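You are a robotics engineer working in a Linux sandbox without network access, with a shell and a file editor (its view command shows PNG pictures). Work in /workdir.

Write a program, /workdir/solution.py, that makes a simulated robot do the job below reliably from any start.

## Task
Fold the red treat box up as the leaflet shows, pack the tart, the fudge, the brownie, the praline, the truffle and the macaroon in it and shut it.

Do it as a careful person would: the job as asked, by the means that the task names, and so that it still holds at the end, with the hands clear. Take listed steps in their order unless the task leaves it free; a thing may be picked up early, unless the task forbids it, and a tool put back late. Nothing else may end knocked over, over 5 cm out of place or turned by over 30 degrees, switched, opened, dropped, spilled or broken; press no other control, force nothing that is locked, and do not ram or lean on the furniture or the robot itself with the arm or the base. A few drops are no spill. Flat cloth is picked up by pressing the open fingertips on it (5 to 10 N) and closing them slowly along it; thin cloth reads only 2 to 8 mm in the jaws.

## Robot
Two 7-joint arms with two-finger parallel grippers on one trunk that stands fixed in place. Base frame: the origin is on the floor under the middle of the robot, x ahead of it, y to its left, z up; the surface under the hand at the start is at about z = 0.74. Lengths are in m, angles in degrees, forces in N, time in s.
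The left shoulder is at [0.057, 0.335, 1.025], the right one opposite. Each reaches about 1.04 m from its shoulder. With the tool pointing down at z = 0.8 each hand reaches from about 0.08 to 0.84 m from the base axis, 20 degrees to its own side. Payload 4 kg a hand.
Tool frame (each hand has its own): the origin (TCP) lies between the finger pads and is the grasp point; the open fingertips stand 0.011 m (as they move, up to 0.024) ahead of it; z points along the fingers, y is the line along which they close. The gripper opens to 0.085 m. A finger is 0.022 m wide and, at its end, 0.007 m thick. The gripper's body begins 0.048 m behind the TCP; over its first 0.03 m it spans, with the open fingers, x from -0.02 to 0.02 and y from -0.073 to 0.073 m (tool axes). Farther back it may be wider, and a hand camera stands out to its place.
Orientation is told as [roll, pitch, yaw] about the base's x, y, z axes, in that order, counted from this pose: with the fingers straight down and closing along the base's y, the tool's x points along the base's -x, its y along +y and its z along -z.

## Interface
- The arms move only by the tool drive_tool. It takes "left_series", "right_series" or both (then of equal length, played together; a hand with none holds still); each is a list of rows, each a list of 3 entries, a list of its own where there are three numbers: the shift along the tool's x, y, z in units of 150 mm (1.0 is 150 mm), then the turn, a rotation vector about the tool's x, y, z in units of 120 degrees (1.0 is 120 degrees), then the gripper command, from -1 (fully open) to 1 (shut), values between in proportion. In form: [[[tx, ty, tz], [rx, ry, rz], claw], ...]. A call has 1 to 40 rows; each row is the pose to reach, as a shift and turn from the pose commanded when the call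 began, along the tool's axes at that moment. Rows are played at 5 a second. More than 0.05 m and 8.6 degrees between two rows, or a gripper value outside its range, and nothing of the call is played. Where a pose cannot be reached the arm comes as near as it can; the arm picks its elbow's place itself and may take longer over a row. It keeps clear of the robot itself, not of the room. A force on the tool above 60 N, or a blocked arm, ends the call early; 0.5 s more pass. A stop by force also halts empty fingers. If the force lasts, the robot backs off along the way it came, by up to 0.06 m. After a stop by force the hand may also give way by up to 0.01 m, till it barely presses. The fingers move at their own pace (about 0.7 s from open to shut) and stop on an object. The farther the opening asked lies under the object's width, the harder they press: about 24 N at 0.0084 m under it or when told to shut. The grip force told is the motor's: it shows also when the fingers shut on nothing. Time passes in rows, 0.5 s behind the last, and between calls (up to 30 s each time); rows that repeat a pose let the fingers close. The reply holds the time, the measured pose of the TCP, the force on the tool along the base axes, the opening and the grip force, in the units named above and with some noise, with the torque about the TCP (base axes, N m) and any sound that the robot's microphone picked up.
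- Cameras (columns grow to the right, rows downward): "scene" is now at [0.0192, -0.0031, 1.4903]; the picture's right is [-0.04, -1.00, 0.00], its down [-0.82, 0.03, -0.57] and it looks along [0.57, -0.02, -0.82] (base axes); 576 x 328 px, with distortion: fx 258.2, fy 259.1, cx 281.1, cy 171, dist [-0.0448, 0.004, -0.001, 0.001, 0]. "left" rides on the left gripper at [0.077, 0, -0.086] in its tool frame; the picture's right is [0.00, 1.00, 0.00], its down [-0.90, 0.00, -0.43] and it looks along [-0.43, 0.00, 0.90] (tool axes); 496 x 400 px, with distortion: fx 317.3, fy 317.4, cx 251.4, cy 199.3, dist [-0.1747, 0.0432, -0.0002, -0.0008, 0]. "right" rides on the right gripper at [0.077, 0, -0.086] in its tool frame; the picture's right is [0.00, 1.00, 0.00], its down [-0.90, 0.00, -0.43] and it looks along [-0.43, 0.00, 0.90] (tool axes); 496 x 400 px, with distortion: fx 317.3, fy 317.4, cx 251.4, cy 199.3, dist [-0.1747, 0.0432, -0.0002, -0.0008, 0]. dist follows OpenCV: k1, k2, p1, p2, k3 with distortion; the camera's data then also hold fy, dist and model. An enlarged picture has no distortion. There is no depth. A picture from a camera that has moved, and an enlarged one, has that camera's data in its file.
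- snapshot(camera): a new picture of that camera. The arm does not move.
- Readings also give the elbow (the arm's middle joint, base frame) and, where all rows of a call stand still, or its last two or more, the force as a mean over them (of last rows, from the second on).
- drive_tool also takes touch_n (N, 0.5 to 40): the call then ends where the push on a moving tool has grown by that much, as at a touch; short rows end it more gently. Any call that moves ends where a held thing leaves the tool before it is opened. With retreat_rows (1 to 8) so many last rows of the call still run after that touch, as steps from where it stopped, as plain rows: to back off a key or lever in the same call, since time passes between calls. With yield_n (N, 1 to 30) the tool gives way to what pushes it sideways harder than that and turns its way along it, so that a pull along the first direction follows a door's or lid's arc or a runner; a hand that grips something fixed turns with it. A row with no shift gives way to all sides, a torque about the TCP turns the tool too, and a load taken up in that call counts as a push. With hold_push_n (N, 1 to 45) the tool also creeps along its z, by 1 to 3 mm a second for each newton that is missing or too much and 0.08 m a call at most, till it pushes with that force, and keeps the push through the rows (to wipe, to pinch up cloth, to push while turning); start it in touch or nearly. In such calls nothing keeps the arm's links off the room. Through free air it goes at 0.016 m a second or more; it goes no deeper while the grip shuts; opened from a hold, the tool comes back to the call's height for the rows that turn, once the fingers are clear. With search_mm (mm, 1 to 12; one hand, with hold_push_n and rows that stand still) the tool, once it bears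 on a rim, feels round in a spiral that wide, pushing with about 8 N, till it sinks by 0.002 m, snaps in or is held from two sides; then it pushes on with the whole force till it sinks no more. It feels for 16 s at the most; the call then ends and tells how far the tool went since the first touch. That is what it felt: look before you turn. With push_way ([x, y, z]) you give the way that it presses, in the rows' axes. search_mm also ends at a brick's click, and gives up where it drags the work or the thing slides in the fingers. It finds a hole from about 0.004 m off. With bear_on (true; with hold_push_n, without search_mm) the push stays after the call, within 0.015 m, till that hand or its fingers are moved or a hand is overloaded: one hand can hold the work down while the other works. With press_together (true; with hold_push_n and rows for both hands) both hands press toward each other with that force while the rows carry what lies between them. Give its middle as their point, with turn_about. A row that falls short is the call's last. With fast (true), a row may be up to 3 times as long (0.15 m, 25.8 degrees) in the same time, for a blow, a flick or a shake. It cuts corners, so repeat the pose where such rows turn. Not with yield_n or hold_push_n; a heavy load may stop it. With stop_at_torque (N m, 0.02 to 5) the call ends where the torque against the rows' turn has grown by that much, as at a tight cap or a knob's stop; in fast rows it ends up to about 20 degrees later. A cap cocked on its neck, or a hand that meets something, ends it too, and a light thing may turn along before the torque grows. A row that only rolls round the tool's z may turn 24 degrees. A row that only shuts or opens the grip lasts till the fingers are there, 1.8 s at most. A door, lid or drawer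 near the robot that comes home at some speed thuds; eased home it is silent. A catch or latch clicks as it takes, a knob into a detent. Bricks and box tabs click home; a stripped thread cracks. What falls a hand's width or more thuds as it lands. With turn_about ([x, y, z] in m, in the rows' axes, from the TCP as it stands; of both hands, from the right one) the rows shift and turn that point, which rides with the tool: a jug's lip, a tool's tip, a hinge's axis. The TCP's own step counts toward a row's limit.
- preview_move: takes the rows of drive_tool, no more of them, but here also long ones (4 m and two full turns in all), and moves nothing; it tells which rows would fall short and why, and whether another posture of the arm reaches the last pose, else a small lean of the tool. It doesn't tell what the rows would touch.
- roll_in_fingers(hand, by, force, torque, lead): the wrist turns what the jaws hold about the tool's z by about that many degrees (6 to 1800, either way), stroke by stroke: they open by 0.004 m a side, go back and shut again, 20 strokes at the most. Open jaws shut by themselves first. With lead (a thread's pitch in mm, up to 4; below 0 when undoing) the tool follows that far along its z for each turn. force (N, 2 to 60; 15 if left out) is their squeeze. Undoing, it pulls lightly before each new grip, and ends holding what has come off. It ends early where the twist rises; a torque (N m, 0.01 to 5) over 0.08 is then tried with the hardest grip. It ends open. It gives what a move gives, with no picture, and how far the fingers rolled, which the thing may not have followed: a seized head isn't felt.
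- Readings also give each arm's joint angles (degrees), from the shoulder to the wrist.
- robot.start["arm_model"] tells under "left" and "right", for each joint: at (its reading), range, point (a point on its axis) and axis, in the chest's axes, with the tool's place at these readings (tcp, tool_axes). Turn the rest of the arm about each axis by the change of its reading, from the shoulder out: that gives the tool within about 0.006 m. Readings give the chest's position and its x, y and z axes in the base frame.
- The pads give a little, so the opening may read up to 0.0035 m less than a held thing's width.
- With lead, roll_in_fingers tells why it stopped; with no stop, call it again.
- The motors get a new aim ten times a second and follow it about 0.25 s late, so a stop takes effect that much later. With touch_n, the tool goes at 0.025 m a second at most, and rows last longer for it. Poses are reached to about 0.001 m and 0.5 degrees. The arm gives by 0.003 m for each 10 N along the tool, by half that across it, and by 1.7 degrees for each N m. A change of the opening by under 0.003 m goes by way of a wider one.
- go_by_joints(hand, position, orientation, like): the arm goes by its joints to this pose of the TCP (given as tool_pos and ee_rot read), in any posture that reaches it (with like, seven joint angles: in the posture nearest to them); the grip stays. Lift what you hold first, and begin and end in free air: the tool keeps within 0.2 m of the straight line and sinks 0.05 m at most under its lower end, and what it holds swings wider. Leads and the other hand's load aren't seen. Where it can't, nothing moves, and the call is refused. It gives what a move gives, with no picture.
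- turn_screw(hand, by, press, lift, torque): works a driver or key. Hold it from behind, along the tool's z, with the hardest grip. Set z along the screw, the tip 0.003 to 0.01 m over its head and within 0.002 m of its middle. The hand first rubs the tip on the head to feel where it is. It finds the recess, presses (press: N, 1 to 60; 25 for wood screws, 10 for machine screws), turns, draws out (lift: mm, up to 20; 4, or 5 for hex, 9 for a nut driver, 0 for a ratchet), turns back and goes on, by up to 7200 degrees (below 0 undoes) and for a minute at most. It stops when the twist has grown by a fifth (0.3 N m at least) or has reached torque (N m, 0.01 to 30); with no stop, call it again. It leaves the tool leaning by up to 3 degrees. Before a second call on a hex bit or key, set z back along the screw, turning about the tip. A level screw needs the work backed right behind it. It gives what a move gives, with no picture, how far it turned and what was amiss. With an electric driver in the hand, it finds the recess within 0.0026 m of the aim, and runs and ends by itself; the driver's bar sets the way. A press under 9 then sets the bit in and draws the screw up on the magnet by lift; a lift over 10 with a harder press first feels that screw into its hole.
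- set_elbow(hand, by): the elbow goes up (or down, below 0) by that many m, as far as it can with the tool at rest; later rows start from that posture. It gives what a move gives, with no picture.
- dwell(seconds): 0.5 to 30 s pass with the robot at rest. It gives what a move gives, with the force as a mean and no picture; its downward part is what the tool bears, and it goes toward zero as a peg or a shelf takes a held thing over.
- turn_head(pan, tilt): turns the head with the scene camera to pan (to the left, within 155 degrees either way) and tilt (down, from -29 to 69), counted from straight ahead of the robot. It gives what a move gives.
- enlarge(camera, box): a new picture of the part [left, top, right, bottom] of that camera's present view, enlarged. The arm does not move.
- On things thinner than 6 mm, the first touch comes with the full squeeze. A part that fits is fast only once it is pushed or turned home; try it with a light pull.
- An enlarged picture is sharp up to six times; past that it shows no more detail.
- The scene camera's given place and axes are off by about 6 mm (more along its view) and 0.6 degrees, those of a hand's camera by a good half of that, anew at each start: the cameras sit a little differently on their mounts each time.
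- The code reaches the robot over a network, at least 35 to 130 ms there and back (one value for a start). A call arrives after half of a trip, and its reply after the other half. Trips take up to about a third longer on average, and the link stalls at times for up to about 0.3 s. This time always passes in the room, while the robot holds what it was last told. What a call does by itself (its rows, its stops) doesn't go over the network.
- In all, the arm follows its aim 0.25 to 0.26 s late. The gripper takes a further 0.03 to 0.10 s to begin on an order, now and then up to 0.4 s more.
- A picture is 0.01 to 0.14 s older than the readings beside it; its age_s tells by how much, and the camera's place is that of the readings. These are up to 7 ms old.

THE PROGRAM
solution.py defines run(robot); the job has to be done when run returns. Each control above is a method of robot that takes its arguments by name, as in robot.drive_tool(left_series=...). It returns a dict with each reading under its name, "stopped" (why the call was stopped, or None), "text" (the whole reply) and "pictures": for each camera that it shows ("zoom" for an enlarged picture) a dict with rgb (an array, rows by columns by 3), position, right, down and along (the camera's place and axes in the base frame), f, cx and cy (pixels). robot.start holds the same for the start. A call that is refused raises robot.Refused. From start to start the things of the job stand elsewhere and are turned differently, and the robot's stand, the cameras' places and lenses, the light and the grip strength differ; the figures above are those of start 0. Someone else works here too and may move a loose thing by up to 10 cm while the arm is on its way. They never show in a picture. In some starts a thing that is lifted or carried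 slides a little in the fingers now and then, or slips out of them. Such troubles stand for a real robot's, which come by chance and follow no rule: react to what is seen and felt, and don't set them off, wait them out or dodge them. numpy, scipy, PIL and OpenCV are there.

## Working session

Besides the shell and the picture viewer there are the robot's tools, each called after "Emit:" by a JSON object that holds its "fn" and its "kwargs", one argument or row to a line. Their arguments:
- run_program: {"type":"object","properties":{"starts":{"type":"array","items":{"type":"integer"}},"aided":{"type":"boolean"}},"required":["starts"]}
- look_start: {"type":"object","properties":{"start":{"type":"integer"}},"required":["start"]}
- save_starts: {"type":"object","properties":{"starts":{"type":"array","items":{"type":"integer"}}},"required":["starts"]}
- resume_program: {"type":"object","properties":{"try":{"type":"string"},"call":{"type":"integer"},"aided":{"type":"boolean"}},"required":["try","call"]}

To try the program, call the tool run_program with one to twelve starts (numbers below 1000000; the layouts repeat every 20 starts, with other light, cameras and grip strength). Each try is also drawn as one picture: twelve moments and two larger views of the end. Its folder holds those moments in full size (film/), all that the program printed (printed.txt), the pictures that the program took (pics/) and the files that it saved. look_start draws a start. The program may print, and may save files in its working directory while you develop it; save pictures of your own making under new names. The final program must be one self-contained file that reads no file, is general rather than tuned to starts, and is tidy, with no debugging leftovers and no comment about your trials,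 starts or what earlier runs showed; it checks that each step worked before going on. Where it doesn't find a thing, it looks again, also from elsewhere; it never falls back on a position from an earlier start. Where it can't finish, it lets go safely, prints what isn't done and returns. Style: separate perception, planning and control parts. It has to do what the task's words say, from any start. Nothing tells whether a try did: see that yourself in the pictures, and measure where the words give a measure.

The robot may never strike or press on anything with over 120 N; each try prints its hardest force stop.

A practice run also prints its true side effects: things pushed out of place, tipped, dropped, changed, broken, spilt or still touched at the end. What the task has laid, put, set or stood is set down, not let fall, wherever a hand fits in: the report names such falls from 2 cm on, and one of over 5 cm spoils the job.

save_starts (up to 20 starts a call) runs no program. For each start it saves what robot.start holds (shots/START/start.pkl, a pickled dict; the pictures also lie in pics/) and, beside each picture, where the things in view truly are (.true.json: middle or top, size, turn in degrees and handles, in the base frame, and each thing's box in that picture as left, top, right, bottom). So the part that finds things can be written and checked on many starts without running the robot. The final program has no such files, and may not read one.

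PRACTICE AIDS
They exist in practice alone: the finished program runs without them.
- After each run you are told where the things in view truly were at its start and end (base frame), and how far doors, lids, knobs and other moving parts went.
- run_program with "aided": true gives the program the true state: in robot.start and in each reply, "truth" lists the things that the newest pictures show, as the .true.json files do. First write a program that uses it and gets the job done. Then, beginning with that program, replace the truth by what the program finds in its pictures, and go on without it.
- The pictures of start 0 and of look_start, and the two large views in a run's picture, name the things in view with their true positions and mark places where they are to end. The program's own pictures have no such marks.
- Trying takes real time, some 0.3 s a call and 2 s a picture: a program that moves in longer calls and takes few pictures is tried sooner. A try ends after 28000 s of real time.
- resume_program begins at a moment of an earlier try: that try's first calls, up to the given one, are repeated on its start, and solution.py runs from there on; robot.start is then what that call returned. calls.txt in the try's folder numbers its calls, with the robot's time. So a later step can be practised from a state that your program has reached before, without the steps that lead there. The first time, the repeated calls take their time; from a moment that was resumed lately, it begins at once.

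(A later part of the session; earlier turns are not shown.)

```bash
cd /workdir; sed -n 90,125p runs/082_start71/log.txt | cut -c1-330; cat src/f_job.py
```

```text
  touch #103 t158 L(-0,227,-1)F(0,0,1) R(1,-57,3)F(1,-5,32) | fbe=84 fs=88 nbe=85 ns=91 box(0,-1,-1) stopped in row 1 (left hand): the force on the tool changed by as much as was asked; the commanded pose now lies on the row's line, as far along as the tool got
  pry #104 t160 L(1,221,-0)F(-3,15,8) R(1,-57,3)F(1,-6,30) | fbe=84 fs=88 nbe=85 ns=91 box(0,-1,-1)
  pry #105 t162 L(0,197,46)F(-1,7,4) R(1,-57,3)F(-0,-5,30) | fbe=84 fs=88 iw=38 nbe=85 ns=91 wt=19 box(0,-1,-1)
  pry #106 t164 L(-0,225,39)F(-0,-1,-0) R(1,-57,3)F(0,-6,31) | fbe=84 fs=88 iw=14 nbe=85 ns=91 wt=3 box(0,-1,-1)
SV14 #108 moved(1,0,-0.2) err(-0,-1,-0.6) fbe=82 ffe=83? fs=88 fw=0 iw=16/14 nbe=84 nfe=86? ns=92 wt=0/3 ag 0.83/294 pics 2 cpu 0.6
  raise_front #109 t170 L(-0,123,76)F(-1,2,2) R(1,-57,2)F(1,-5,31) | fbe=84 ffe=87 fw=68 iw=26 nbe=85 nfe=87 wt=12 box(-0,-1,-1)
  raise_front #110 t172 L(0,83,69)F(-1,1,5)w42.7g1 R(1,-57,2)F(1,-5,30) | fbe=84 ffe=91 fw=90 iw=41 nbe=85 nfe=90 wt=24 box(-0,-1,-1)
  roll_inner_wall #111 t173 L(0,84,56)F(0,-1,4)w36.5g2 R(1,-57,2)F(0,-5,31) | fbe=84 ffe=89 fw=86 iw=61 nbe=85 nfe=89 wt=32 box(-0,-1,-1)
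  roll_inner_wall #112 t174 L(-0,86,53)F(-0,0,5)w33.6g1 R(1,-57,2)F(1,-5,31) | fbe=84 ffe=90 fw=89 iw=72 nbe=85 nfe=90 wt=27 box(-0,-1,-1) stopped in row 2 (left hand): the held thing left the tool; the commanded pose is now the measured one
  roll_inner_wall #113 t175 L(0,85,52)F(0,0,4)w30.6g1 R(1,-57,2)F(1,-5,30) | fbe=84 ffe=89 fw=88 iw=76 nbe=85 nfe=89 wt=28 box(-0,-1,-1)
  roll_inner_wall #114 t176 L(0,88,46)F(-1,-1,5)w25.1g1 R(1,-57,2)F(0,-5,32) | fbe=84 ffe=89 fw=86 iw=94 nbe=85 nfe=89 wt=31 box(-0,-1,-1)
  roll_inner_wall #115 t177 L(-0,87,42)F(0,-1,7)w22.9g5 R(1,-57,2)F(0,-4,32) | fbe=84 ffe=89 fw=88 iw=110 nbe=85 nfe=89 wt=26 box(-0,-1,-1)
  roll_inner_wall #116 t178 L(-1,88,29)F(1,-3,2)w23.8g2 R(1,-57,2)F(1,-5,31) | fbe=84 ffe=90 fw=90 iw=126 nbe=85 nfe=90 wt=28 box(-0,-1,-1)
  roll_inner_wall #117 t180 L(0,84,11)F(0,-3,-1)w33.7g2 R(1,-57,2)F(1,-5,31) | fbe=84 ffe=90 fw=90 iw=129 nbe=85 nfe=90 wt=25 box(-0,-1,-1)
  roll_inner_wall #118 t181 L(0,84,10)F(1,-6,0)w26.4g4 R(1,-56,2)F(0,-4,30) | fbe=84 ffe=90 fw=90 iw=129 nbe=85 nfe=90 wt=27 box(-0,-1,-1)
  roll_inner_wall #119 t183 L(-2,95,10)F(-2,-1,-3)w8.9g39 R(-0,-54,3)F(-1,-1,34) | bw=2 fbe=84 ffe=90 fw=90 iw=122 nbe=85 nfe=90 wt=57 box(-1,2,0)
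  press_tabs_home #120 t184 L(3,93,17)F(0,4,4)w12.7g20 R(-0,-54,3)F(-1,-2,3) | fbe=84 ffe=90 fw=90 iw=125 nbe=85 nfe=90 wt=48 box(-1,1,0) stops so far: 1, the hardest at 60 N stopped in row 2 (right hand): the force on the tool passed its limit at 60 N (the readings are from after the stop); the commanded pose is now the measure
FAIL try Failure('stopped in row 2 (right hand): the force on the tool passed its limit at 60 N (the readings are from after the  press_tabs_home:1604 <- fold_front:1640 J 45,56,-6,68,7,58,-54 -33,49,-39,112,18,29,-9
  press #121 t185 L(2,95,17)F(3,1,2)w8.8g14 R(-0,-54,3)F(-0,-0,3) | fbe=84 ffe=90 fw=90 iw=121 nbe=85 nfe=90 wt=58 box(-2,1,0) stops so far: 1, the hardest at 60 N
  withdraw #122 t186 L(0,94,15)F(-0,-1,2)w28.6g1 R(0,-54,3)F(-1,-1,3) | fbe=84 ffe=90 fw=90 iw=118 nbe=85 nfe=90 wt=45 box(-2,3,0) stops so far: 1, the hardest at 60 N
  withdraw #123 t188 L(-0,95,90)F(-1,-1,-0)w28.3g0 R(0,-54,3)F(0,-0,4) | fbe=83 ffe=86 fw=52 iw=74 nbe=84 nfe=86 wt=28 box(-2,7,0) stops so far: 1, the hardest at 60 N
  withdraw #124 t192 L(-53,501,268)F(-1,0,0) R(0,-54,3)F(1,1,4) | fbe=83 ffe=86 fs=89 nbe=84 nfe=86 ns=89 box(-2,7,0) stops so far: 1, the hardest at 60 N
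  press #125 t193 L(-53,501,268)F(-0,1,-1) R(1,-53,5)F(1,-0,-0) | fbe=83 ffe=86 fs=89 nbe=84 nfe=86 ns=89 box(-1,7,0) stops so far: 1, the hardest at 60 N
  withdraw #126 t194 L(-53,501,268)F(-1,-1,-0) R(2,-67,91)F(-0,-0,-1) | fbe=83 ffe=86 fs=89 iw=74 nbe=84 ns=89 box(-1,7,0) stops so far: 1, the hardest at 60 N
  withdraw #127 t196 L(-53,501,268)F(-1,1,-1) R(3,-67,90)F(-1,1,-0) | fbe=83 ffe=86 fs=89 iw=74 nbe=84 ns=89 box(-1,7,0) stops so far: 1, the hardest at 60 N
  withdraw #128 t200 L(-52,501,268)F(0,1,0) R(-120,-337,269)F(1,1,-0) | fbe=83 nbe=84 ns=89 box(-1,7,0) stops so far: 1, the hardest at 60 N
  travel #129 t204 L(78,158,281)F(-1,0,-1)w85.2g0 R(-120,-337,269)F(-0,-0,0) | ffe=86 fs=89 fw=52 iw=74 nfe=86 wt=28 box(-1,7,0) stops so far: 1, the hardest at 60 N
SV15 #132 moved(-1,8,0.6) err(0,-1,-0.3) fbe=83? ffe=83/86 fs=89 fw=53 iw=67/74 nbe=84? nfe=87 ns=89? wt=37/28 ag 0.90/431 pics 2 cpu 1.0
  hold #133 t208 L(81,150,281)F(0,0,-0)w85.2g0 R(-2,-57,92)F(-1,1,0) | fbe=83 ffe=86 fs=89 iw=74 nbe=84 nfe=86 ns=89 box(0,-1,-0) stops so far: 1, the hardest at 60 N
SV16 #135 moved(0,-0,-0.0) err(-0,-1,-0.2) fbe=83 ffe=83/86 fs=89 fw=52? iw=59/74 nbe=84 nfe=86 ns=89 wt=43? ag 0.80/410 pics 2 cpu 0.5
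  hold #136 t211 L(81,150,281)F(-1,-0,0)w85.2g0 R(2,-55,5)F(0,0,-0) | fbe=83 ffe=86 fs=89 iw=74 nbe=84 nfe=86 ns=89 box(-0,-1,-0) stops so far: 1, the hardest at 60 N
SV17 #137 moved(0,0,-0.1) err(-1,-1,-0.2) fbe=83 ffe=83/86 fs=89 fw=53? iw=60/74 nbe=84 nfe=86 ns=89 wt=44? ag 0.91/230 pics 1 cpu 0.3
  press #138 t212 L(80,150,281)F(1,-0,-1)w85.2g0 R(1,-56,2)F(3,4,37) | fbe=83 ffe=86 fs=89 iw=74 nbe=84 nfe=86 ns=89 box(-1,-1,-0) stops so far: 1, the hardest at 60 N
  press #139 t214 L(80,150,281)F(-1,1,0)w85.2g0 R(1,-56,2)F(-1,-1,34) | fbe=83 ffe=86 fs=89 iw=74 nbe=84 nfe=86 ns=89 box(-1,-1,-0) stops so far: 1, the hardest at 60 N
  bear #140 t215 L(80,149,281)F(-0,-0,1)w85.2g0 R(1,-56,2)F(1,-0,29) | fbe=83 ffe=86 fs=89 iw=74 nbe=84 nfe=86 ns=89 box(-1,-1,-0) stops so far: 1, the hardest at 60 N
  raise_front_again #141 t217 L(1,123,39)F(1,-0,1)w60.2g1 R(1,-56,2)F(1,-1,32) | fbe=83 ffe=86 fw=48 iw=87 nbe=84 nfe=86 wt=32 box(-1,-1,-0) stops so far: 1, the hardest at 60 N
# ======================================================================================
# The job
# ======================================================================================

REST = {"left": (0.40, 0.29, 0.27), "right": (0.36, -0.55, 0.27)}
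DRAG_FORCE = 18.0
SHUT_WITHIN = 150e-6  # m2 of card that may show outside the outline of a shut box
MOST_RIGHTINGS = 6
FRONT = ("front wall", "wall top", "inner wall")
UNREADABLE = (ArithmeticError, LookupError, ValueError, cv2.error)  # what a picture may cause that shows nothing of use


class Job:
    def __init__(self, robot):
        self.hands = Hands(robot)
        self.eyes = Eyes(robot, self.hands)
        self.box = Box(Frame([0.5, -0.15, ROUGH_TABLE_HEIGHT], 0))
        self.table = None
        self.treats = dict.fromkeys(TREATS)  # each as it was last seen
        self.released = {}  # each as it last left the hand
        self.placed = set()  # those that were last set down rather than lost
        self.fallen = set()  # those that may lie any way up
        self.foiled = {hand: [] for hand in REST}  # grasps that came to nothing
        self.rightings = 0

    @property
    def frame(self):
        return self.box.frame

    # ---------------------------------------------------------------- means

    def survey(self, search=None, *hands):
        """Look at the box; what is packed in it goes along if it has moved."""
        packed, before = self.packed(), self.frame
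        self.box = self.eyes.survey(self.box, search or {}, hands)
        self.treats.update({name: piece.carried(before, self.frame) for name, piece in packed.items()})

    def packed(self):
        return {name: piece for name, piece in self.treats.items() if piece and self.box.encloses(piece.origin)}

    def move(self, hand, *poses, **options):
        return self.hands.move(**{hand: list(poses)}, **options)

    def raised(self, pose, height=OVER_WALLS):
        return pose.at_height(max(pose.tip[2], self.frame.origin[2] + height))

    def way_to(self, hand, pose, height=OVER_WALLS):
        """Up, across and down to a pose; a wide turn goes by way of the wrist's middle position."""
        up, over = self.raised(self.hands.aim[hand], height), self.raised(pose, height)
        halfway = Pose((up.tip + over.tip) / 2, self.frame.tool(180), up.opening)
        return [up, halfway, over, pose] if up.axes[:, 1] @ over.axes[:, 1] < -0.5 else [up, over, pose]

    def travel(self, hand, pose, **options):
        """Go to a pose over all that is in the way, the elbow kept off the room's walls."""
        way = self.way_to(hand, pose, passing_height(self.frame, self.hands.aim[hand].tip, pose.tip))
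        if self.hands.elbow_juts(hand, pose):
            self.move(hand, way[0], **options)
            self.hands.call("set_elbow", hand=hand, by=0.2)
        self.move(hand, *way, **options)

    def rest_pose(self, hand):
        return Frame([0, 0, self.frame.origin[2]], 0).pose(REST[hand])

    def hold(self, hand, spot, lean, others=()):
        """Set a fingertip on a flat part of the box, to press it to the table."""
        for _ in range(7):
            tip = self.frame.local(self.hands.aim[hand].tip)
            tilt = lean_in_reach(hand, self.frame, [*spot, 0], lean, others=others)
            down = self.frame.pose([*spot, CARD + tip_droop(tilt) - 0.001], lean=tilt)
            if norm(tip[:2] - spot) > 0.015 or tip[2] > OVER_WALLS + 0.01:
                self.move(hand, *self.way_to(hand, self.raised(down)))
                self.survey(None, hand)
            elif tip[2] > 0.025:
                self.move(hand, self.raised(down), down.moved(UP * 0.01), down)
                self.survey()
            else:
                return
        raise Failure("the box does not keep still")

    def bear(self, hand, sideways=(0, 0), most=32.0):
        """Bear down with the holding hand, leaning against a push that is to come."""
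        force = min(most, bearable(hand, self.hands.aim[hand]))
        try:
            self.hands.press({hand: self.frame.way([*sideways, -force])})
            self.move(hand, self.hands.aim[hand], push=-UP * force, bear_on=True)
        except Blocked:
            if force < 15:
                raise
            self.bear(hand, sideways, force - 3)

    def let_go(self, hand):
        self.hands.ease_off(hand)
        self.move(hand, self.hands.aim[hand].moved(UP * 0.015), self.raised(self.hands.aim[hand]), slack=0.04)

    def withdraw(self):
        """Let go of the work and bring both hands to rest."""
        hands = self.hands
        for hand in REST:
            with suppress(Failure):
                hands.ease_off(hand)
                if hands.holds(hand):
                    self.move(hand, *[hands.aim[hand].opened(min(hands.width(hand) + 0.02, MAX_OPENING))] * 3, slack=0.04)
            with suppress(Failure):
                pose, rest = hands.aim[hand], self.rest_pose(hand)
                back = pose.moved(-0.04 * pose.axes[:, 2])
                self.move(hand, back, self.raised(back), slack=0.1)
                if hands.elbow_juts(hand, rest):
                    hands.call("set_elbow", hand=hand, by=0.2)
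                self.move(hand, self.raised(hands.aim[hand], REST[hand][2]), rest, slack=0.1)

    def attempt(self, step, folds):
        """Do a step. Where it fails: let go, see how the box and these folds stand, and try again."""
        search = {name: span for name in PANELS for ending, span in folds.items() if name.endswith(ending)}
        failures = []
        while len(failures) < 3:
            try:
                if failures and self.table:
                    self.look_from("left", self.frame.point([0.08, 0.1 + 0.06 * len(failures), 0]), 0.28)
                    self.survey(search, "left")
                return step(self)
            except (Failure, *UNREADABLE) as failure:
                failures.append(failure)
                self.withdraw()
        raise Failure(failures[0])

    # ---------------------------------------------------------------- getting ready

    def find_blank(self):
        hands, eyes = self.hands, self.eyes
        for hand in ("right", "left"):
            hands.swing(hand, self.rest_pose(hand))
        for pan, tilt in ((-4, 57), (-18, 52), (10, 52)):
            hands.call("turn_head", pan=pan, tilt=tilt)
            with suppress(Failure):
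                self.box = find_box(eyes.snap("scene"), self.box, 0.35, 180)
                self.box = eyes.calibrate([eyes.zoom_on(self.box)], self.box)
                self.box = eyes.calibrate(self.look_over_blank(), self.box)
                self.table = Table(eyes.wide, self.box)
                return
            self.withdraw()
        raise Failure("the flat box is not to be seen")

    def look_over_blank(self):
        """Views of the blank from the head and from both hands; the table's height is felt as well."""
        hands, views = self.hands, [self.eyes.zoom_on(self.box)]
        for height, turned in ((0.22, 90), (0.13, 0)):
            poses = {}
            for hand, side, y in (("left", 1, 0.12), ("right", -1, -0.19)):
                lean = lean_in_reach(hand, self.frame, [0, y, height])
                poses[hand] = self.frame.pose([0, y, height], 180 - side * turned - self.frame.yaw, lean)
            hands.move(**{hand: [pose] for hand, pose in poses.items()})
            views += [self.eyes.snap(hand) for hand in poses]
        self.move("right", hands.aim["right"].at_height(self.frame.origin[2] + 0.02))
        if not hands.touch("right", -UP * 0.04):
            raise Failure("the table is not where it seems to be")
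        pose = hands.aim["right"]
        height = pose.tip[2] - np.abs(pose.axes[2, :2]) @ (HALF_FINGER, 0.0075) - CARD + 0.0005
        self.box = Box(Frame([*self.frame.origin[:2], height], self.frame.yaw))
        return views

    def slide_blank(self):
        """Draw the blank with two fingertips to where there is room to fold it."""
        for _ in range(5):
            goal = choose_work_place(self.table, self.frame)
            if goal is None:
                return
            self.drag(goal)
            self.box = self.eyes.locate(self.box, list(PANELS), 0.2)
        if norm(self.frame.origin - goal.origin) > 0.025:
            raise Failure("the blank does not slide")

    def drag(self, goal):
        hands, frame, path = self.hands, self.frame, drag_path(self.frame, goal)
        backs = np.array([[0, y, 0] for y in (-0.28, -0.25, -0.22, -0.19, -0.12)])
        back = backs[np.argmax(np.append(self.table.support(frame.point(backs))[:-1] > 0.04, True))]
        ways = {}
        for hand, spot, side in (("left", vec(0, 0.18, 0), 1), ("right", back, -1)):
            spots = np.array([step.point(spot) for step in path])
            nearest = np.linalg.norm((spots - SHOULDER[hand])[:, :2], axis=1).min()  # close in, the wrist must stay bent
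            lean = lean_in_reach(hand, goal, goal.local(spots), (np.interp(nearest, [0.3, 0.42], [4, -8]), 10 * side))
            spot = spot + UP * (CARD + tip_droop(lean) - 0.001)
            way = [Pose(step.point(spot), goal.tool(180, lean)) for step in path]
            ways[hand] = way + [way[-1].moved(unit(way[-1].tip - way[0].tip + UP * 1e-4) * DRAG_FORCE * GIVE / 2)]
< truncated lines 220-456 >
...ll"] < 20:
            raise Failure("the back wall does not stay raised")
        self.let_go("left")

    def push_back_wall(self):
        """Keep the wall upright for a while by a push on the wall itself: a push on the lid may bend the lid's fold instead."""
        against = against_back_wall(self.frame)
        self.move("right", *down_behind_lid(self.frame), *against)
        self.hands.settle("right", against[-1], limit=12.0)
        self.hands.call("dwell", seconds=5)
        self.move("right", *against[-2::-1])

    def get_behind_lid(self, height):
        now = self.frame.local(self.hands.aim["right"].tip)[2]
        self.move("right", behind_lid(self.frame, min(now, 0.15)), behind_lid(self.frame, height))

    def lid_rise(self):
        """How steeply the lid's end is seen from the foot of the back wall."""
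        end = self.frame.local(self.box.point("lid", [0, FLAP_FOLD, CARD / 2]))
        return np.degrees(np.arctan2(end[2] - CARD / 2, -HALF_DEPTH - end[1]))

    # ---------------------------------------------------------------- packing

    def note_treats(self, view, middle, reach, sought):
        """Bring the treats up to date from a view; tell whether it shows the sought one."""
        known = {name: piece for name, piece in self.packed().items() if name != sought}
        expected = {name: piece for name, piece in self.treats.items() if name not in known}
        seen = name_blobs(find_blobs(view, self.box, self.table, middle, reach, known.values()), expected, self.fallen, self.box)
        if ROLLER in seen and ROLLER in self.fallen and not self.box.encloses(seen[ROLLER].origin):
            seen[ROLLER].top = find_top(view, seen[ROLLER])
        self.treats.update(seen)
        return sought in seen

    def look_from(self, hand, point, height):
        """A hand's view from above a point; the fingers stand open, out of the way."""
        spot = Frame([*point[:2], self.frame.origin[2]], 0)
        self.travel(hand, spot.pose([0, 0, height], lean=lean_in_reach(hand, spot, [0, 0, height]), opening=MAX_OPENING))
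        return self.eyes.snap(hand)

    def search_for(self, name):
        """Look over both halves of the table for a treat, from ever other places."""
        for hand, spot in (("left", REST["left"]), ("left", (0.33, 0.08)), ("left", self.frame.origin), ("left", (0.6, 0.05)),
                           ("left", (0.6, 0.3)), ("right", (0.62, -0.3)), ("right", (0.45, -0.55))):
            from_hand = self.look_from(hand, spot, 0.25)
            if hand == "right":
                self.travel(hand, self.rest_pose(hand))
            self.eyes.snap("scene")
            for middle in (vec(0.54, 0.15, self.frame.origin[2]), vec(0.54, -0.45, self.frame.origin[2])):
                from_head = self.eyes.zoom(middle + [(x, y, 0) for x in (-0.32, 0.32) for y in (-0.33, 0.33)])
                if any(self.note_treats(view, middle, 0.4, name) for view in (from_head, from_hand)):
                    return True
        self.fallen.add(name)
        return False

    def plan_transfer(self, hand, name, kind=Transfer):
        others = [piece for other, piece in self.treats.items() if piece and other != name]
        return min((kind(hand, pitches, name, self.treats[name], self.frame, self.table, others, self.foiled[hand])
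                    for pitches in kind.PITCHES), key=lambda transfer: transfer.cost)

    def is_settled(self, transfer):
        """Whether a treat lies in the box as it should, or where the jaws cannot get round it."""
        piece = self.packed().get(transfer.name)
        if piece and lies_clear(piece, self.frame):
            in_slot = transfer.name in self.placed or norm(transfer.slot.origin - piece.origin) < 0.012
            return in_slot or transfer.gap < 0.001 or len(self.packed()) == len(TREATS)
        return bool(piece) and transfer.gap < -0.002

    def approach(self, transfer):
        """Hover over a treat and look at it from close by; tell whether it is there."""
        hand, name, last = transfer.hand, transfer.name, self.treats[transfer.name].origin
        self.travel(hand, gripping(transfer.grasp, transfer.pitch, MAX_OPENING).at_height(self.frame.origin[2] + OVER_WALLS))
        self.survey()
        if not (self.note_treats(self.eyes.snap(hand), last, 0.17, name)
                or self.note_treats(self.look_from(hand, last + vec(0.03, 0, 0), 0.18), last, 0.2, name)):
            self.treats[name] = None
            return False
        return norm(self.treats[name].origin - last) < 0.03

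    def pick(self, transfer):
        """Close the jaws on a treat just until they feel it; tell whether they hold it."""
        hands, hand, treat = self.hands, transfer.hand, transfer.treat
        around = gripping(transfer.grasp, transfer.pitch, transfer.span + TAKING_PLAY)
        self.move(hand, *self.way_to(hand, around.moved(UP * 0.07)))
        if not hands.touch(hand, around.tip - hands.aim[hand].tip):
            hands.settle(hand, around, tolerance=0.003)
        if norm(hands.aim[hand].tip - around.tip) < 0.004:
            for opening in treat.grips(transfer.span):
                self.move(hand, *[around.opened(opening)] * 4)
                if hands.holds(hand):
                    break
            if hands.holds(hand) and (hands.width(hand) < transfer.span + 0.005 or not treat.is_upright):
                return True
            self.move(hand, around, around)
        self.foiled[hand].append(transfer.grasp)
        self.move(hand, self.raised(hands.aim[hand]))
        return False

    def has_lost(self, hand):
        """Whether the treat is gone from the jaws; a soft one may be felt only once they close a little more."""
        pose = self.hands.aim[hand]
        if not self.hands.holds(hand):
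            self.move(hand, *[pose.opened(pose.opening - SMALLEST_CLOSING)] * 3)
        return not self.hands.holds(hand)

    def set_down(self, hand, place, pitch, highest=0.012):
        """Lower the held treat till it meets something; tell whether that is no higher over the place, or it is gone."""
        hands = self.hands
        down = gripping(place, pitch, hands.aim[hand].opening)
        hands.touch(hand, down.tip - UP * 0.004 - hands.aim[hand].tip)
        return hands.aim[hand].tip[2] < down.tip[2] + highest or self.has_lost(hand)

    def carry(self, transfer, start):
        """Bring the held treat from a place to over its slot; tell whether it has come along."""
        hands, hand = self.hands, transfer.hand
        way = transfer.carrying(self.frame, start, hands.aim[hand].opening)
        while way and self.move(hand, *[pose.opened(hands.aim[hand].opening) for pose in way]):
            if self.has_lost(hand):
                return False
            way = way[1 + np.argmin([norm(pose.tip - hands.aim[hand].tip) for pose in way]):]
        return True

    def carry_in(self, transfer):
        """Bring the held treat down in its slot, unless it slips away; where something is in the way, seek other room."""
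        hand, start, taken = transfer.hand, transfer.grasp, []
        for highest in (0.012, 0.012, 0.012, 0.048 - transfer.treat.height):
            if not self.carry(transfer, start):
                return
            before = self.frame
            self.survey()
            if norm(self.frame.origin - before.origin) < 0.005:
                if self.set_down(hand, transfer.slot, transfer.last_pitch, highest):
                    return
                taken.append(transfer.slot)
            self.move(hand, self.raised(self.hands.aim[hand]))
            start, (_, transfer.slot) = transfer.slot, transfer.find_slot(self.frame, [*self.packed().values(), *taken])
        raise Failure("there is no room in the box")

    def put(self, transfer):
        """Set the held treat down in its slot or, failing that, back where it was."""
        hands, hand, name = self.hands, transfer.hand, transfer.name
        self.treats[name] = None
        self.placed.discard(name)
        try:
            self.carry_in(transfer)
        except Failure:
            self.travel(hand, self.raised(gripping(transfer.grasp, transfer.pitch, hands.aim[hand].opening)))
            self.set_down(hand, transfer.grasp, transfer.pitch)
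            raise
        pose = hands.aim[hand]
        self.released[name] = Piece(transfer.treat, [*pose.tip[:2], transfer.slot.origin[2]], transfer.slot.yaw)
        if hands.holds(hand):
            self.treats[name] = self.released[name]
            self.placed.add(name)
        else:
            self.fallen.add(name)
        self.move(hand, *[pose.opened(max(transfer.span, hands.width(hand)) + LEAVING_PLAY)] * 3)

    def check_in_box(self, view, name):
        if not self.note_treats(view, self.frame.origin, 0.17, name):
            self.treats[name] = None

    def set_upright(self, hand, name):
        """Turn a treat that has rolled over back towards upright, where there is room; tell whether that was tried."""
        if self.treats[name].top[2] > cosd(30) or self.rightings >= MOST_RIGHTINGS:
            return False
        righting = self.plan_transfer(hand, name, Righting)
        if righting.cost > 60:
            return False
        self.rightings += 1
        try:
            if self.pick(righting):
                self.put(righting)
        except Failure:
            self.withdraw()
        return True

    def fetch(self, transfer):
        """One try at bringing a treat to its slot."""
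        if self.approach(transfer) and not self.set_upright(transfer.hand, transfer.name):
            transfer = self.plan_transfer(transfer.hand, transfer.name)
            if not self.is_settled(transfer) and transfer.gap > WALL_IN_JAWS and self.pick(transfer):
                self.put(transfer)
                self.check_in_box(self.look_from(transfer.hand, self.frame.origin, 0.135), transfer.name)

    def pack_treat(self, name):
        for _ in range(8 + MOST_RIGHTINGS):
            if not self.treats[name] and not self.search_for(name):
                if name in self.released and self.box.encloses(self.released[name].origin):
                    print("The %s left the hand within the box, but is not made out there or anywhere else." % name)
                    self.treats[name] = self.released[name]
                return
            transfer = self.plan_transfer("left", name)
            if self.is_settled(transfer):
                return
            other = self.plan_transfer("right", name) if transfer.cost > 30 else transfer
            if other.cost < transfer.cost - 20:
                self.travel("left", self.rest_pose("left"))
                self.fetch(other)
                self.travel("right", self.rest_pose("right"))
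            else:
                self.fetch(transfer)

    def pack(self):
        for name in TREATS:
            self.pack_treat(name)
        self.survey()
        view = self.look_from("left", self.frame.origin, 0.135)
        for name in self.packed():
            self.check_in_box(view, name)
        for name in TREATS:
            if name not in self.packed():
                self.pack_treat(name)
        if len(self.packed()) < len(TREATS):
            raise Failure("not in the box: " + ", ".join(name for name in TREATS if name not in self.packed()))
        self.move("left", self.hands.aim["left"].opened(0.0))

    # ---------------------------------------------------------------- shutting

    def swing_lid_over(self):
        """Swing the lid till its wings are in. The finger must not rub upward on it: that tips the box."""
        self.get_behind_lid(0.06)
        if self.box.angles["lid"] < 13:
            up, over = over_with_straight_lid(self.frame)
        else:
            self.push_back_wall()
            up, over = over_with_bent_lid(self.frame, self.box.angles["lid"])
        self.move("right", *up)
        if self.move("right", *over, touch_n=16.0):
            raise Failure("the lid catches on something")

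    def bring_lid_in(self):
        """The right hand turns the lid; the left one keeps the box from sliding and tucks the flap in."""
        frame = self.frame

        def left(y, z, lean):
            return frame.pose([0, y, z], lean=(0, lean))

        self.travel("left", left(0.125, 0.075, 30))
        self.move("left", left(0.114, 0.04, 30), left(0.1055, 0.04, 30))
        self.swing_lid_over()
        self.move("left", left(0.128, 0.045, 25), left(0.1235, 0.066, 25), *[left(y, 0.066, 25) for y in (0.1035, 0.0935, 0.0855, 0.0855)])
        self.move("right", *[on_lid(frame, swing, 0.05) for swing in (164, 164, 168, 168, 172, 172)], slack=0.025)
        self.move("left", left(0.0985, 0.068, 25), left(0.16, 0.08, 25))
        self.move("right", *[on_lid(frame, swing, 0.05) for swing in (176, 179, 182, 182)], slack=0.025)

    def shut_lid(self):
        """Bring the lid home and keep it pressed until its folds have set."""
        self.survey({"back wall": (10, 95), "lid": (-25, 95)} if self.box.angles["lid"] < 70 else None)
        if self.box.angles["lid"] < 70:
            self.bring_lid_in()
        else:
            self.move("right", *self.way_to("right", on_lid(self.frame, 168, 0.12), 0.13), slack=0.025)
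        self.move("right", *[self.hands.aim["right"]] * 10, push=-UP * 10, bear_on=True)
        self.hands.call("dwell", seconds=8)
        self.let_go("right")
        self.withdraw()
        self.box = self.box.folded({name: 90.0 for name in with_offspring(["back wall"]) + ["near back ear", "far back ear"]})
        self.hands.call("dwell", seconds=3)
        self.survey()
        self.box = self.box.folded({"back wall": 90.0, "lid": 91.0, "flap": 90.0})
        if red_beyond(self.eyes.zoom_on(self.box), self.box) > SHUT_WITHIN:
            raise Failure("the lid does not stay shut")


LID_FOLDS = {"back wall": (0, 95), "lid": (-25, 95), "flap": (50, 110)}
STEPS = [  # what is to be done, how, and the folds (by their names' endings) that a failed try may leave at any angle
    ("find the flat box", Job.find_blank, {}),
    ("draw it into reach", Job.slide_blank, {}),
    ("fold up the sides", Job.fold_sides, {"side": (0, 110), "ear": (-40, 15)}),
    ("turn the ears in", Job.fold_ears, {"side": (70, 100), "ear": (-40, 130)}),
    ("fold the front wall up and over the ears", Job.fold_front, {"front wall": (0, 95)}),
    ("fold up the lid's wings and flap", Job.fold_wings, {"wing": (0, 110), "flap": (0, 110)}),
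    ("raise the back wall", Job.raise_back, LID_FOLDS),
    ("pack the treats", Job.pack, {}),
    ("shut the lid", Job.shut_lid, LID_FOLDS)]


def run(robot):
    job = Job(robot)
    for number, (_, step, folds) in enumerate(STEPS):
        try:
            job.attempt(step, folds)
        except Failure as failure:
            print("Stopped: %s. Not done: %s." % (failure, "; ".join(text for text, _, _ in STEPS[number:])))
            return
    print("The box is folded, packed and shut.")
```

```bash
cd /workdir; sed -n 218,460p src/f_job.py
```

```text
    def fold_up(self, name, pry_along, crease_along, angle, enough):
        """With the left hand holding its parent down, stand a panel up with the right one."""
        flap = Flap(name, pry_along)
        ears = {ear: (-40, 15) for ear, panel in PANELS.items() if panel.parent == name}
        push = 14.0
        for _ in range(7):
            if self.box.angles[name] >= enough:
                return
            if self.box.angles[name] < 8:
                self.bear("left", flap.out[:2] * push / 2)
                self.pry("right", flap.beside(0.006, 0), flap.out, flap.yaw,
                         flap.lean(self.frame, [flap.beside(0.01, 0), flap.behind(45)]), flap.length, 42, push)
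                self.survey({name: (0, 45)}, "right")
                push = min(push + 2, 18)
            else:
                if self.hands.force("left")[2] < 10:
                    self.bear("left")
                self.crease(Flap(name, crease_along), angle)
                self.survey({name: (0, 110), **ears}, "right")
                angle = min(angle + 3, 160)
        if self.box.angles[name] < enough - 4:
            raise Failure("the %s does not stay up" % name)

    def fold_sides(self):
        self.hold("left", (0, 0.058), (-10, 22), Flap("near side", 0.03).creasing(self.frame, 30)
                  + Flap("near side", -0.04).creasing(self.frame, 150))
        for side in SIDES.values():
            self.fold_up(side + " side", 0.03, -0.04, 154, 84)

    def fold_ear(self, hand, sx, sy, lean=(0, 0)):
        def at(*angles):
            return [behind_ear(self.frame, hand, sx, sy, angle, lean) for angle in angles]

        name = "%s %s ear" % (SIDES[sx], ENDS[sy])
        for last in (162, 166, 170):
            if self.box.angles[name] < 72:
                first = min(-30.0, self.box.angles[name] - 20) if self.box.angles[name] < 40 else self.box.angles[name] - 35
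                self.move(hand, *self.way_to(hand, *at(first)), *at(*np.linspace(first, last, 11)[1:]), *at(last))
                self.move(hand, *at(140, 110, 80, 50), self.raised(*at(50)))
                self.survey({SIDES[sx] + " side": (70, 100), name: (-40, 130)}, hand)
        if self.box.angles[name] < 72:
            raise Failure("the %s does not stay in" % name)

    def straighten_side(self, sx):
        """Nudge a side that leans out, since it would lift its ear into the way of the inner wall."""
        name = SIDES[sx] + " side"
        for x in (0.1015, 0.099):
            if self.box.angles[name] >= 88:
                return
            lean = lean_in_reach("left", self.frame, [sx * 0.125, 0.07, 0.035], (0, 12), (0.4, 1.0))
            x -= sx * 0.021 * np.tan(np.radians(lean[0])) * (sx * lean[0] < 0)
            off, on = (self.frame.pose([sx * out, 0.07, 0.035], lean=lean) for out in (x + 0.023, x))
            self.move("left", *self.way_to("left", off), on, on)
            self.move("left", off, self.raised(off))
            self.survey({name: (70, 100)}, "left")

    def fold_ears(self):
        self.hold("left", (0, 0.058), (-10, 22))
        self.bear("left", most=20.0)
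        for sx in (1, -1):
            self.fold_ear("right", sx, -1)
        self.let_go("left")
        self.move("left", self.frame.pose([0, 0.16, 0.1], lean=(0, 10)))
        self.hold("right", (0, -0.056), (0, -20))
        self.bear("right", most=20.0)
        for sx, lean in ((1, (-8, 8)), (-1, (0, 0))):
            self.fold_ear("left", sx, 1, lean)
            self.straighten_side(sx)

    def catch_front(self):
        """Pry the end of the inner wall off the table."""
        end = PANELS["inner wall"].corners[2, 1]
        for push in (14.0, 15.0, 16.5, 18.0):
            self.bear("right", (0, push / 2))
            self.pry("left", vec(0, end + HALF_FINGER + 0.006, 0), vec(0, 1, 0), 270, (0, 0), 0.06, 48, push)
            self.box = self.box.folded(dict.fromkeys(FRONT, 0.0))
            self.survey({"front wall": (0, 15), "wall top": (0, 15), "inner wall": (-10, 30)}, "left")
            if self.box.point("inner wall", [0, end, 0])[2] - self.frame.origin[2] > 0.009:
                return
        raise Failure("the front wall does not come off the table")

    def raise_front(self):
        """Stand the front wall up from under the inner wall's end, and open the jaws over the top."""
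        def at(angle, roll=90, lag=0.018):
            spot = [0, HALF_DEPTH + 0.108 * cosd(angle) + 0.0105 + (90 - roll) * 0.00006, max(0.003, 0.112 * sind(angle) - lag)]
            return self.frame.pose(spot, 180 + roll, lean_in_reach("left", self.frame, spot, ease=(1.0, 0.7)))

        self.move("left", self.frame.pose([0, 0.231, 0.02], 270), self.frame.pose([0, 0.2245, 0.003], 270),
                  *[at(angle) for angle in (11, 15, 20, 26, 32, 40, 48, 56)],
                  at(64, 65, 0.022), at(72, 40, 0.027), at(79, 15, 0.032), at(84, 0, 0.036))
        self.fork((0.105, 0.112, 0.090, 12), (0.087, 0.108, 0.092, 20), (0.073, 0.105, 0.083, 20), (0.065, 0.104, 0.072, 22))

    def raise_front_again(self):
        """Stand up a front wall that has sprung back half way, the open jaws reaching over its top."""
        stages = [(0.053 + 0.05 * cosd(angle), 0.102 + 0.05 * cosd(angle), 0.034 + 0.047 * sind(angle), 35)
                  for angle in np.linspace(self.box.angles["front wall"] - 25, 90, 6)]
        self.move("left", *self.way_to("left", astride_front(self.frame, *stages[0])))
        self.fork(*stages)

    def fork(self, *stages):
        """Take the jaws through places astride the front wall; the card's slipping on them is no reason to stop."""
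        way = [astride_front(self.frame, *stage) for stage in stages]
        with suppress(Blocked):
            if not self.move("left", *way, slack=0.025):
                return
        self.move("left", way[-1], way[-1], slack=0.025)

    def roll_inner_wall(self):
        """Turn the inner wall over the ears with the jaws as a fork, and pinch it to them."""
        self.box = self.box.folded({"wall top": 40.0, "inner wall": 70.0})  # as far as they spring back if let go
        for stage in ((0.0685, 0.102, 0.0625, 22), (0.073, 0.101, 0.056, 22), (0.076, 0.1005, 0.050, 22),
                      (0.078, 0.0995, 0.044, 20), (0.077, 0.0995, 0.036, 14)):
            self.fork(stage, stage)
        self.fork((0.0715, 0.0985, 0.028, 8), (0.0665, 0.0985, 0.020, 3), (0.0645, 0.0985, 0.016))
        self.fork((0.0685, 0.098, 0.011), (0.0725, 0.098, 0.011))
        self.fork((0.0785, 0.0975, 0.011), *[(0.0895, 0.0895, 0.012)] * 4)
        for _ in range(4):
            if self.hands.width("left") > 0.012:
                self.move("left", *[self.hands.aim["left"].moved(self.frame.way([0, 0.004, 0.002]))] * 3, slack=0.025)
        if self.hands.width("left") > 0.016:
            raise Failure("the inner wall does not go down behind the ears")

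    def press_tabs_home(self):
        """Lean the pinching hand along the wall and press on the wall's top with the palm, the pinch barely holding."""
        hands, frame = self.hands, self.frame
        loose = min(hands.width("left"), 0.0095) - 0.001
        leaning, on_wall = (frame.pose([0, 0.0915, height], lean=(lean, 0), opening=loose)
                            for height, lean in ((0.016, min(lean_along_front(frame), -15)), (0.022, -40)))
        self.move("left", *[hands.aim["left"].opened(loose)] * 3, leaning, on_wall, on_wall, slack=0.03)
        for force, evened in ((30, 1), (38, 1), (45, 0.5), (45, 0), (45, 1), (45, 0.5)):
            if hands.clicks < 2:
                way = unit(hands.inward("left") * vec(0.5, 1, 0) * SPRAWL * evened - UP)
                with suppress(Blocked):
                    self.move("left", *[hands.aim["left"]] * 7, push=way * force)
        hands.ease_off("left")
        if hands.clicks < 2:
            raise Failure("the inner wall's tabs do not click home")
        self.box = self.box.folded({"front wall": 90.0, "wall top": 82.0, "inner wall": 98.0,
                                    "near front ear": 90.0, "far front ear": 90.0})

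    def slide_tray(self):
        """Draw the tray along by its pinched front wall, and let go of it."""
        hands = self.hands
        self.move("left", *[hands.aim["left"].opened(0.0)] * 3, slack=0.03)
        self.let_go("right")
        self.survey()
        shift = slide_forward(self.table, self.frame)
        self.move("left", hands.aim["left"].moved(shift), step=0.02)
        self.box = Box(Frame(self.frame.origin + shift, self.frame.yaw), self.box.angles)
        opened = hands.aim["left"].opened(0.03)
        self.move("left", opened, opened, opened.moved(UP * 0.005), slack=0.03)
        hands.move(left=[self.raised(opened, 0.14)], right=[self.frame.pose([-0.1, -0.34, 0.1])])
        hands.swing("left", self.frame.pose([0, 0.03, 0.14], lean=lean_in_reach("left", self.frame, [0, 0.03, 0.14], (-10, 10))))

    def fold_front(self):
        if self.hands.clicks < 2:
            self.hold("right", (0, -0.056), (0, -20))
            if self.box.angles["front wall"] < 25:
                self.catch_front()
                self.raise_front()
            else:
                self.bear("right")
                self.raise_front_again()
            self.roll_inner_wall()
            self.press_tabs_home()
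            self.slide_tray()

    def fold_wings(self):
        self.hold("left", (0, -0.2), (-10, 22), Flap("near wing", -0.24).creasing(self.frame, 145))
        for side in SIDES.values():
            self.fold_up(side + " wing", -0.24, -0.29, 154, 86)
        self.move("right", self.frame.pose([0.1, -0.35, 0.1]))
        self.fold_up("flap", 0, 0, 143, 77)

    def lift_by_flap(self):
        """Raise the lid by its flap for a while, so that it stays off the table."""
        frame = self.frame
        self.move("right", *self.way_to("right", holding_flap(frame, 0, 0.04, -0.04)), holding_flap(frame, 0, 0.04))
        self.move("right", *[holding_flap(frame, 0, 0)] * 3)
        if not self.move("right", *[holding_flap(frame, rise, 0) for rise in np.linspace(10, 60, 6)]):
            self.hands.call("dwell", seconds=3)
            self.move("right", *[holding_flap(frame, rise, 0) for rise in (50, 40, 30)])
        self.move("right", *[holding_flap(frame, 30, 0.04)] * 3, holding_flap(frame, 30, 0.04, -0.02))
        self.move("right", frame.pose([0, -0.33, 0.18], 135), behind_lid(frame, 0.12))
        self.survey({"back wall": (0, 40), "lid": (-20, 20), "flap": (60, 100)}, "right")

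    def raise_back(self):
        """Lift the lid until a finger fits under it, then push it up till the back wall stands."""
        self.let_go("left")
        self.hold("left", (0, 0.02), (0, 15))
        self.bear("left", (0, -2), most=25.0)
        for _ in range(3):
            if self.lid_rise() < 9:
                self.lift_by_flap()
        if self.lid_rise() < 9:
            raise Failure("the lid does not come off the table")
        self.get_behind_lid(0.12)
        self.move("right", self.frame.pose([0, -0.365, 0.02], 90, (0, -LID_LEAN)), *[under_lid_end(self.frame, rise) for rise in (9, 16)])
        self.push_back_wall()
        self.move("right", behind_lid(self.frame, 0.06))
        self.survey({"back wall": (10, 80), "lid": (-25, 30)}, "right")
        if self.box.angles["back wall"] < 20:
            raise Failure("the back wall does not stay raised")
        self.let_go("left")

    def push_back_wall(self):
        """Keep the wall upright for a while by a push on the wall itself: a push on the lid may bend the lid's fold instead."""
        against = against_back_wall(self.frame)
        self.move("right", *down_behind_lid(self.frame), *against)
        self.hands.settle("right", against[-1], limit=12.0)
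        self.hands.call("dwell", seconds=5)
        self.move("right", *against[-2::-1])

    def get_behind_lid(self, height):
        now = self.frame.local(self.hands.aim["right"].tip)[2]
        self.move("right", behind_lid(self.frame, min(now, 0.15)), behind_lid(self.frame, height))

    def lid_rise(self):
        """How steeply the lid's end is seen from the foot of the back wall."""
        end = self.frame.local(self.box.point("lid", [0, FLAP_FOLD, CARD / 2]))
        return np.degrees(np.arctan2(end[2] - CARD / 2, -HALF_DEPTH - end[1]))

    # ---------------------------------------------------------------- packing

    def note_treats(self, view, middle, reach, sought):
        """Bring the treats up to date from a view; tell whether it shows the sought one."""
        known = {name: piece for name, piece in self.packed().items() if name != sought}
        expected = {name: piece for name, piece in self.treats.items() if name not in known}
        seen = name_blobs(find_blobs(view, self.box, self.table, middle, reach, known.values()), expected, self.fallen, self.box)
        if ROLLER in seen and ROLLER in self.fallen and not self.box.encloses(seen[ROLLER].origin):
            seen[ROLLER].top = find_top(view, seen[ROLLER])
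        self.treats.update(seen)
        return sought in seen

    def look_from(self, hand, point, height):
        """A hand's view from above a point; the fingers stand open, out of the way."""
        spot = Frame([*point[:2], self.frame.origin[2]], 0)
        self.travel(hand, spot.pose([0, 0, height], lean=lean_in_reach(hand, spot, [0, 0, height]), opening=MAX_OPENING))
        return self.eyes.snap(hand)

    def search_for(self, name):
        """Look over both halves of the table for a treat, from ever other places."""
```

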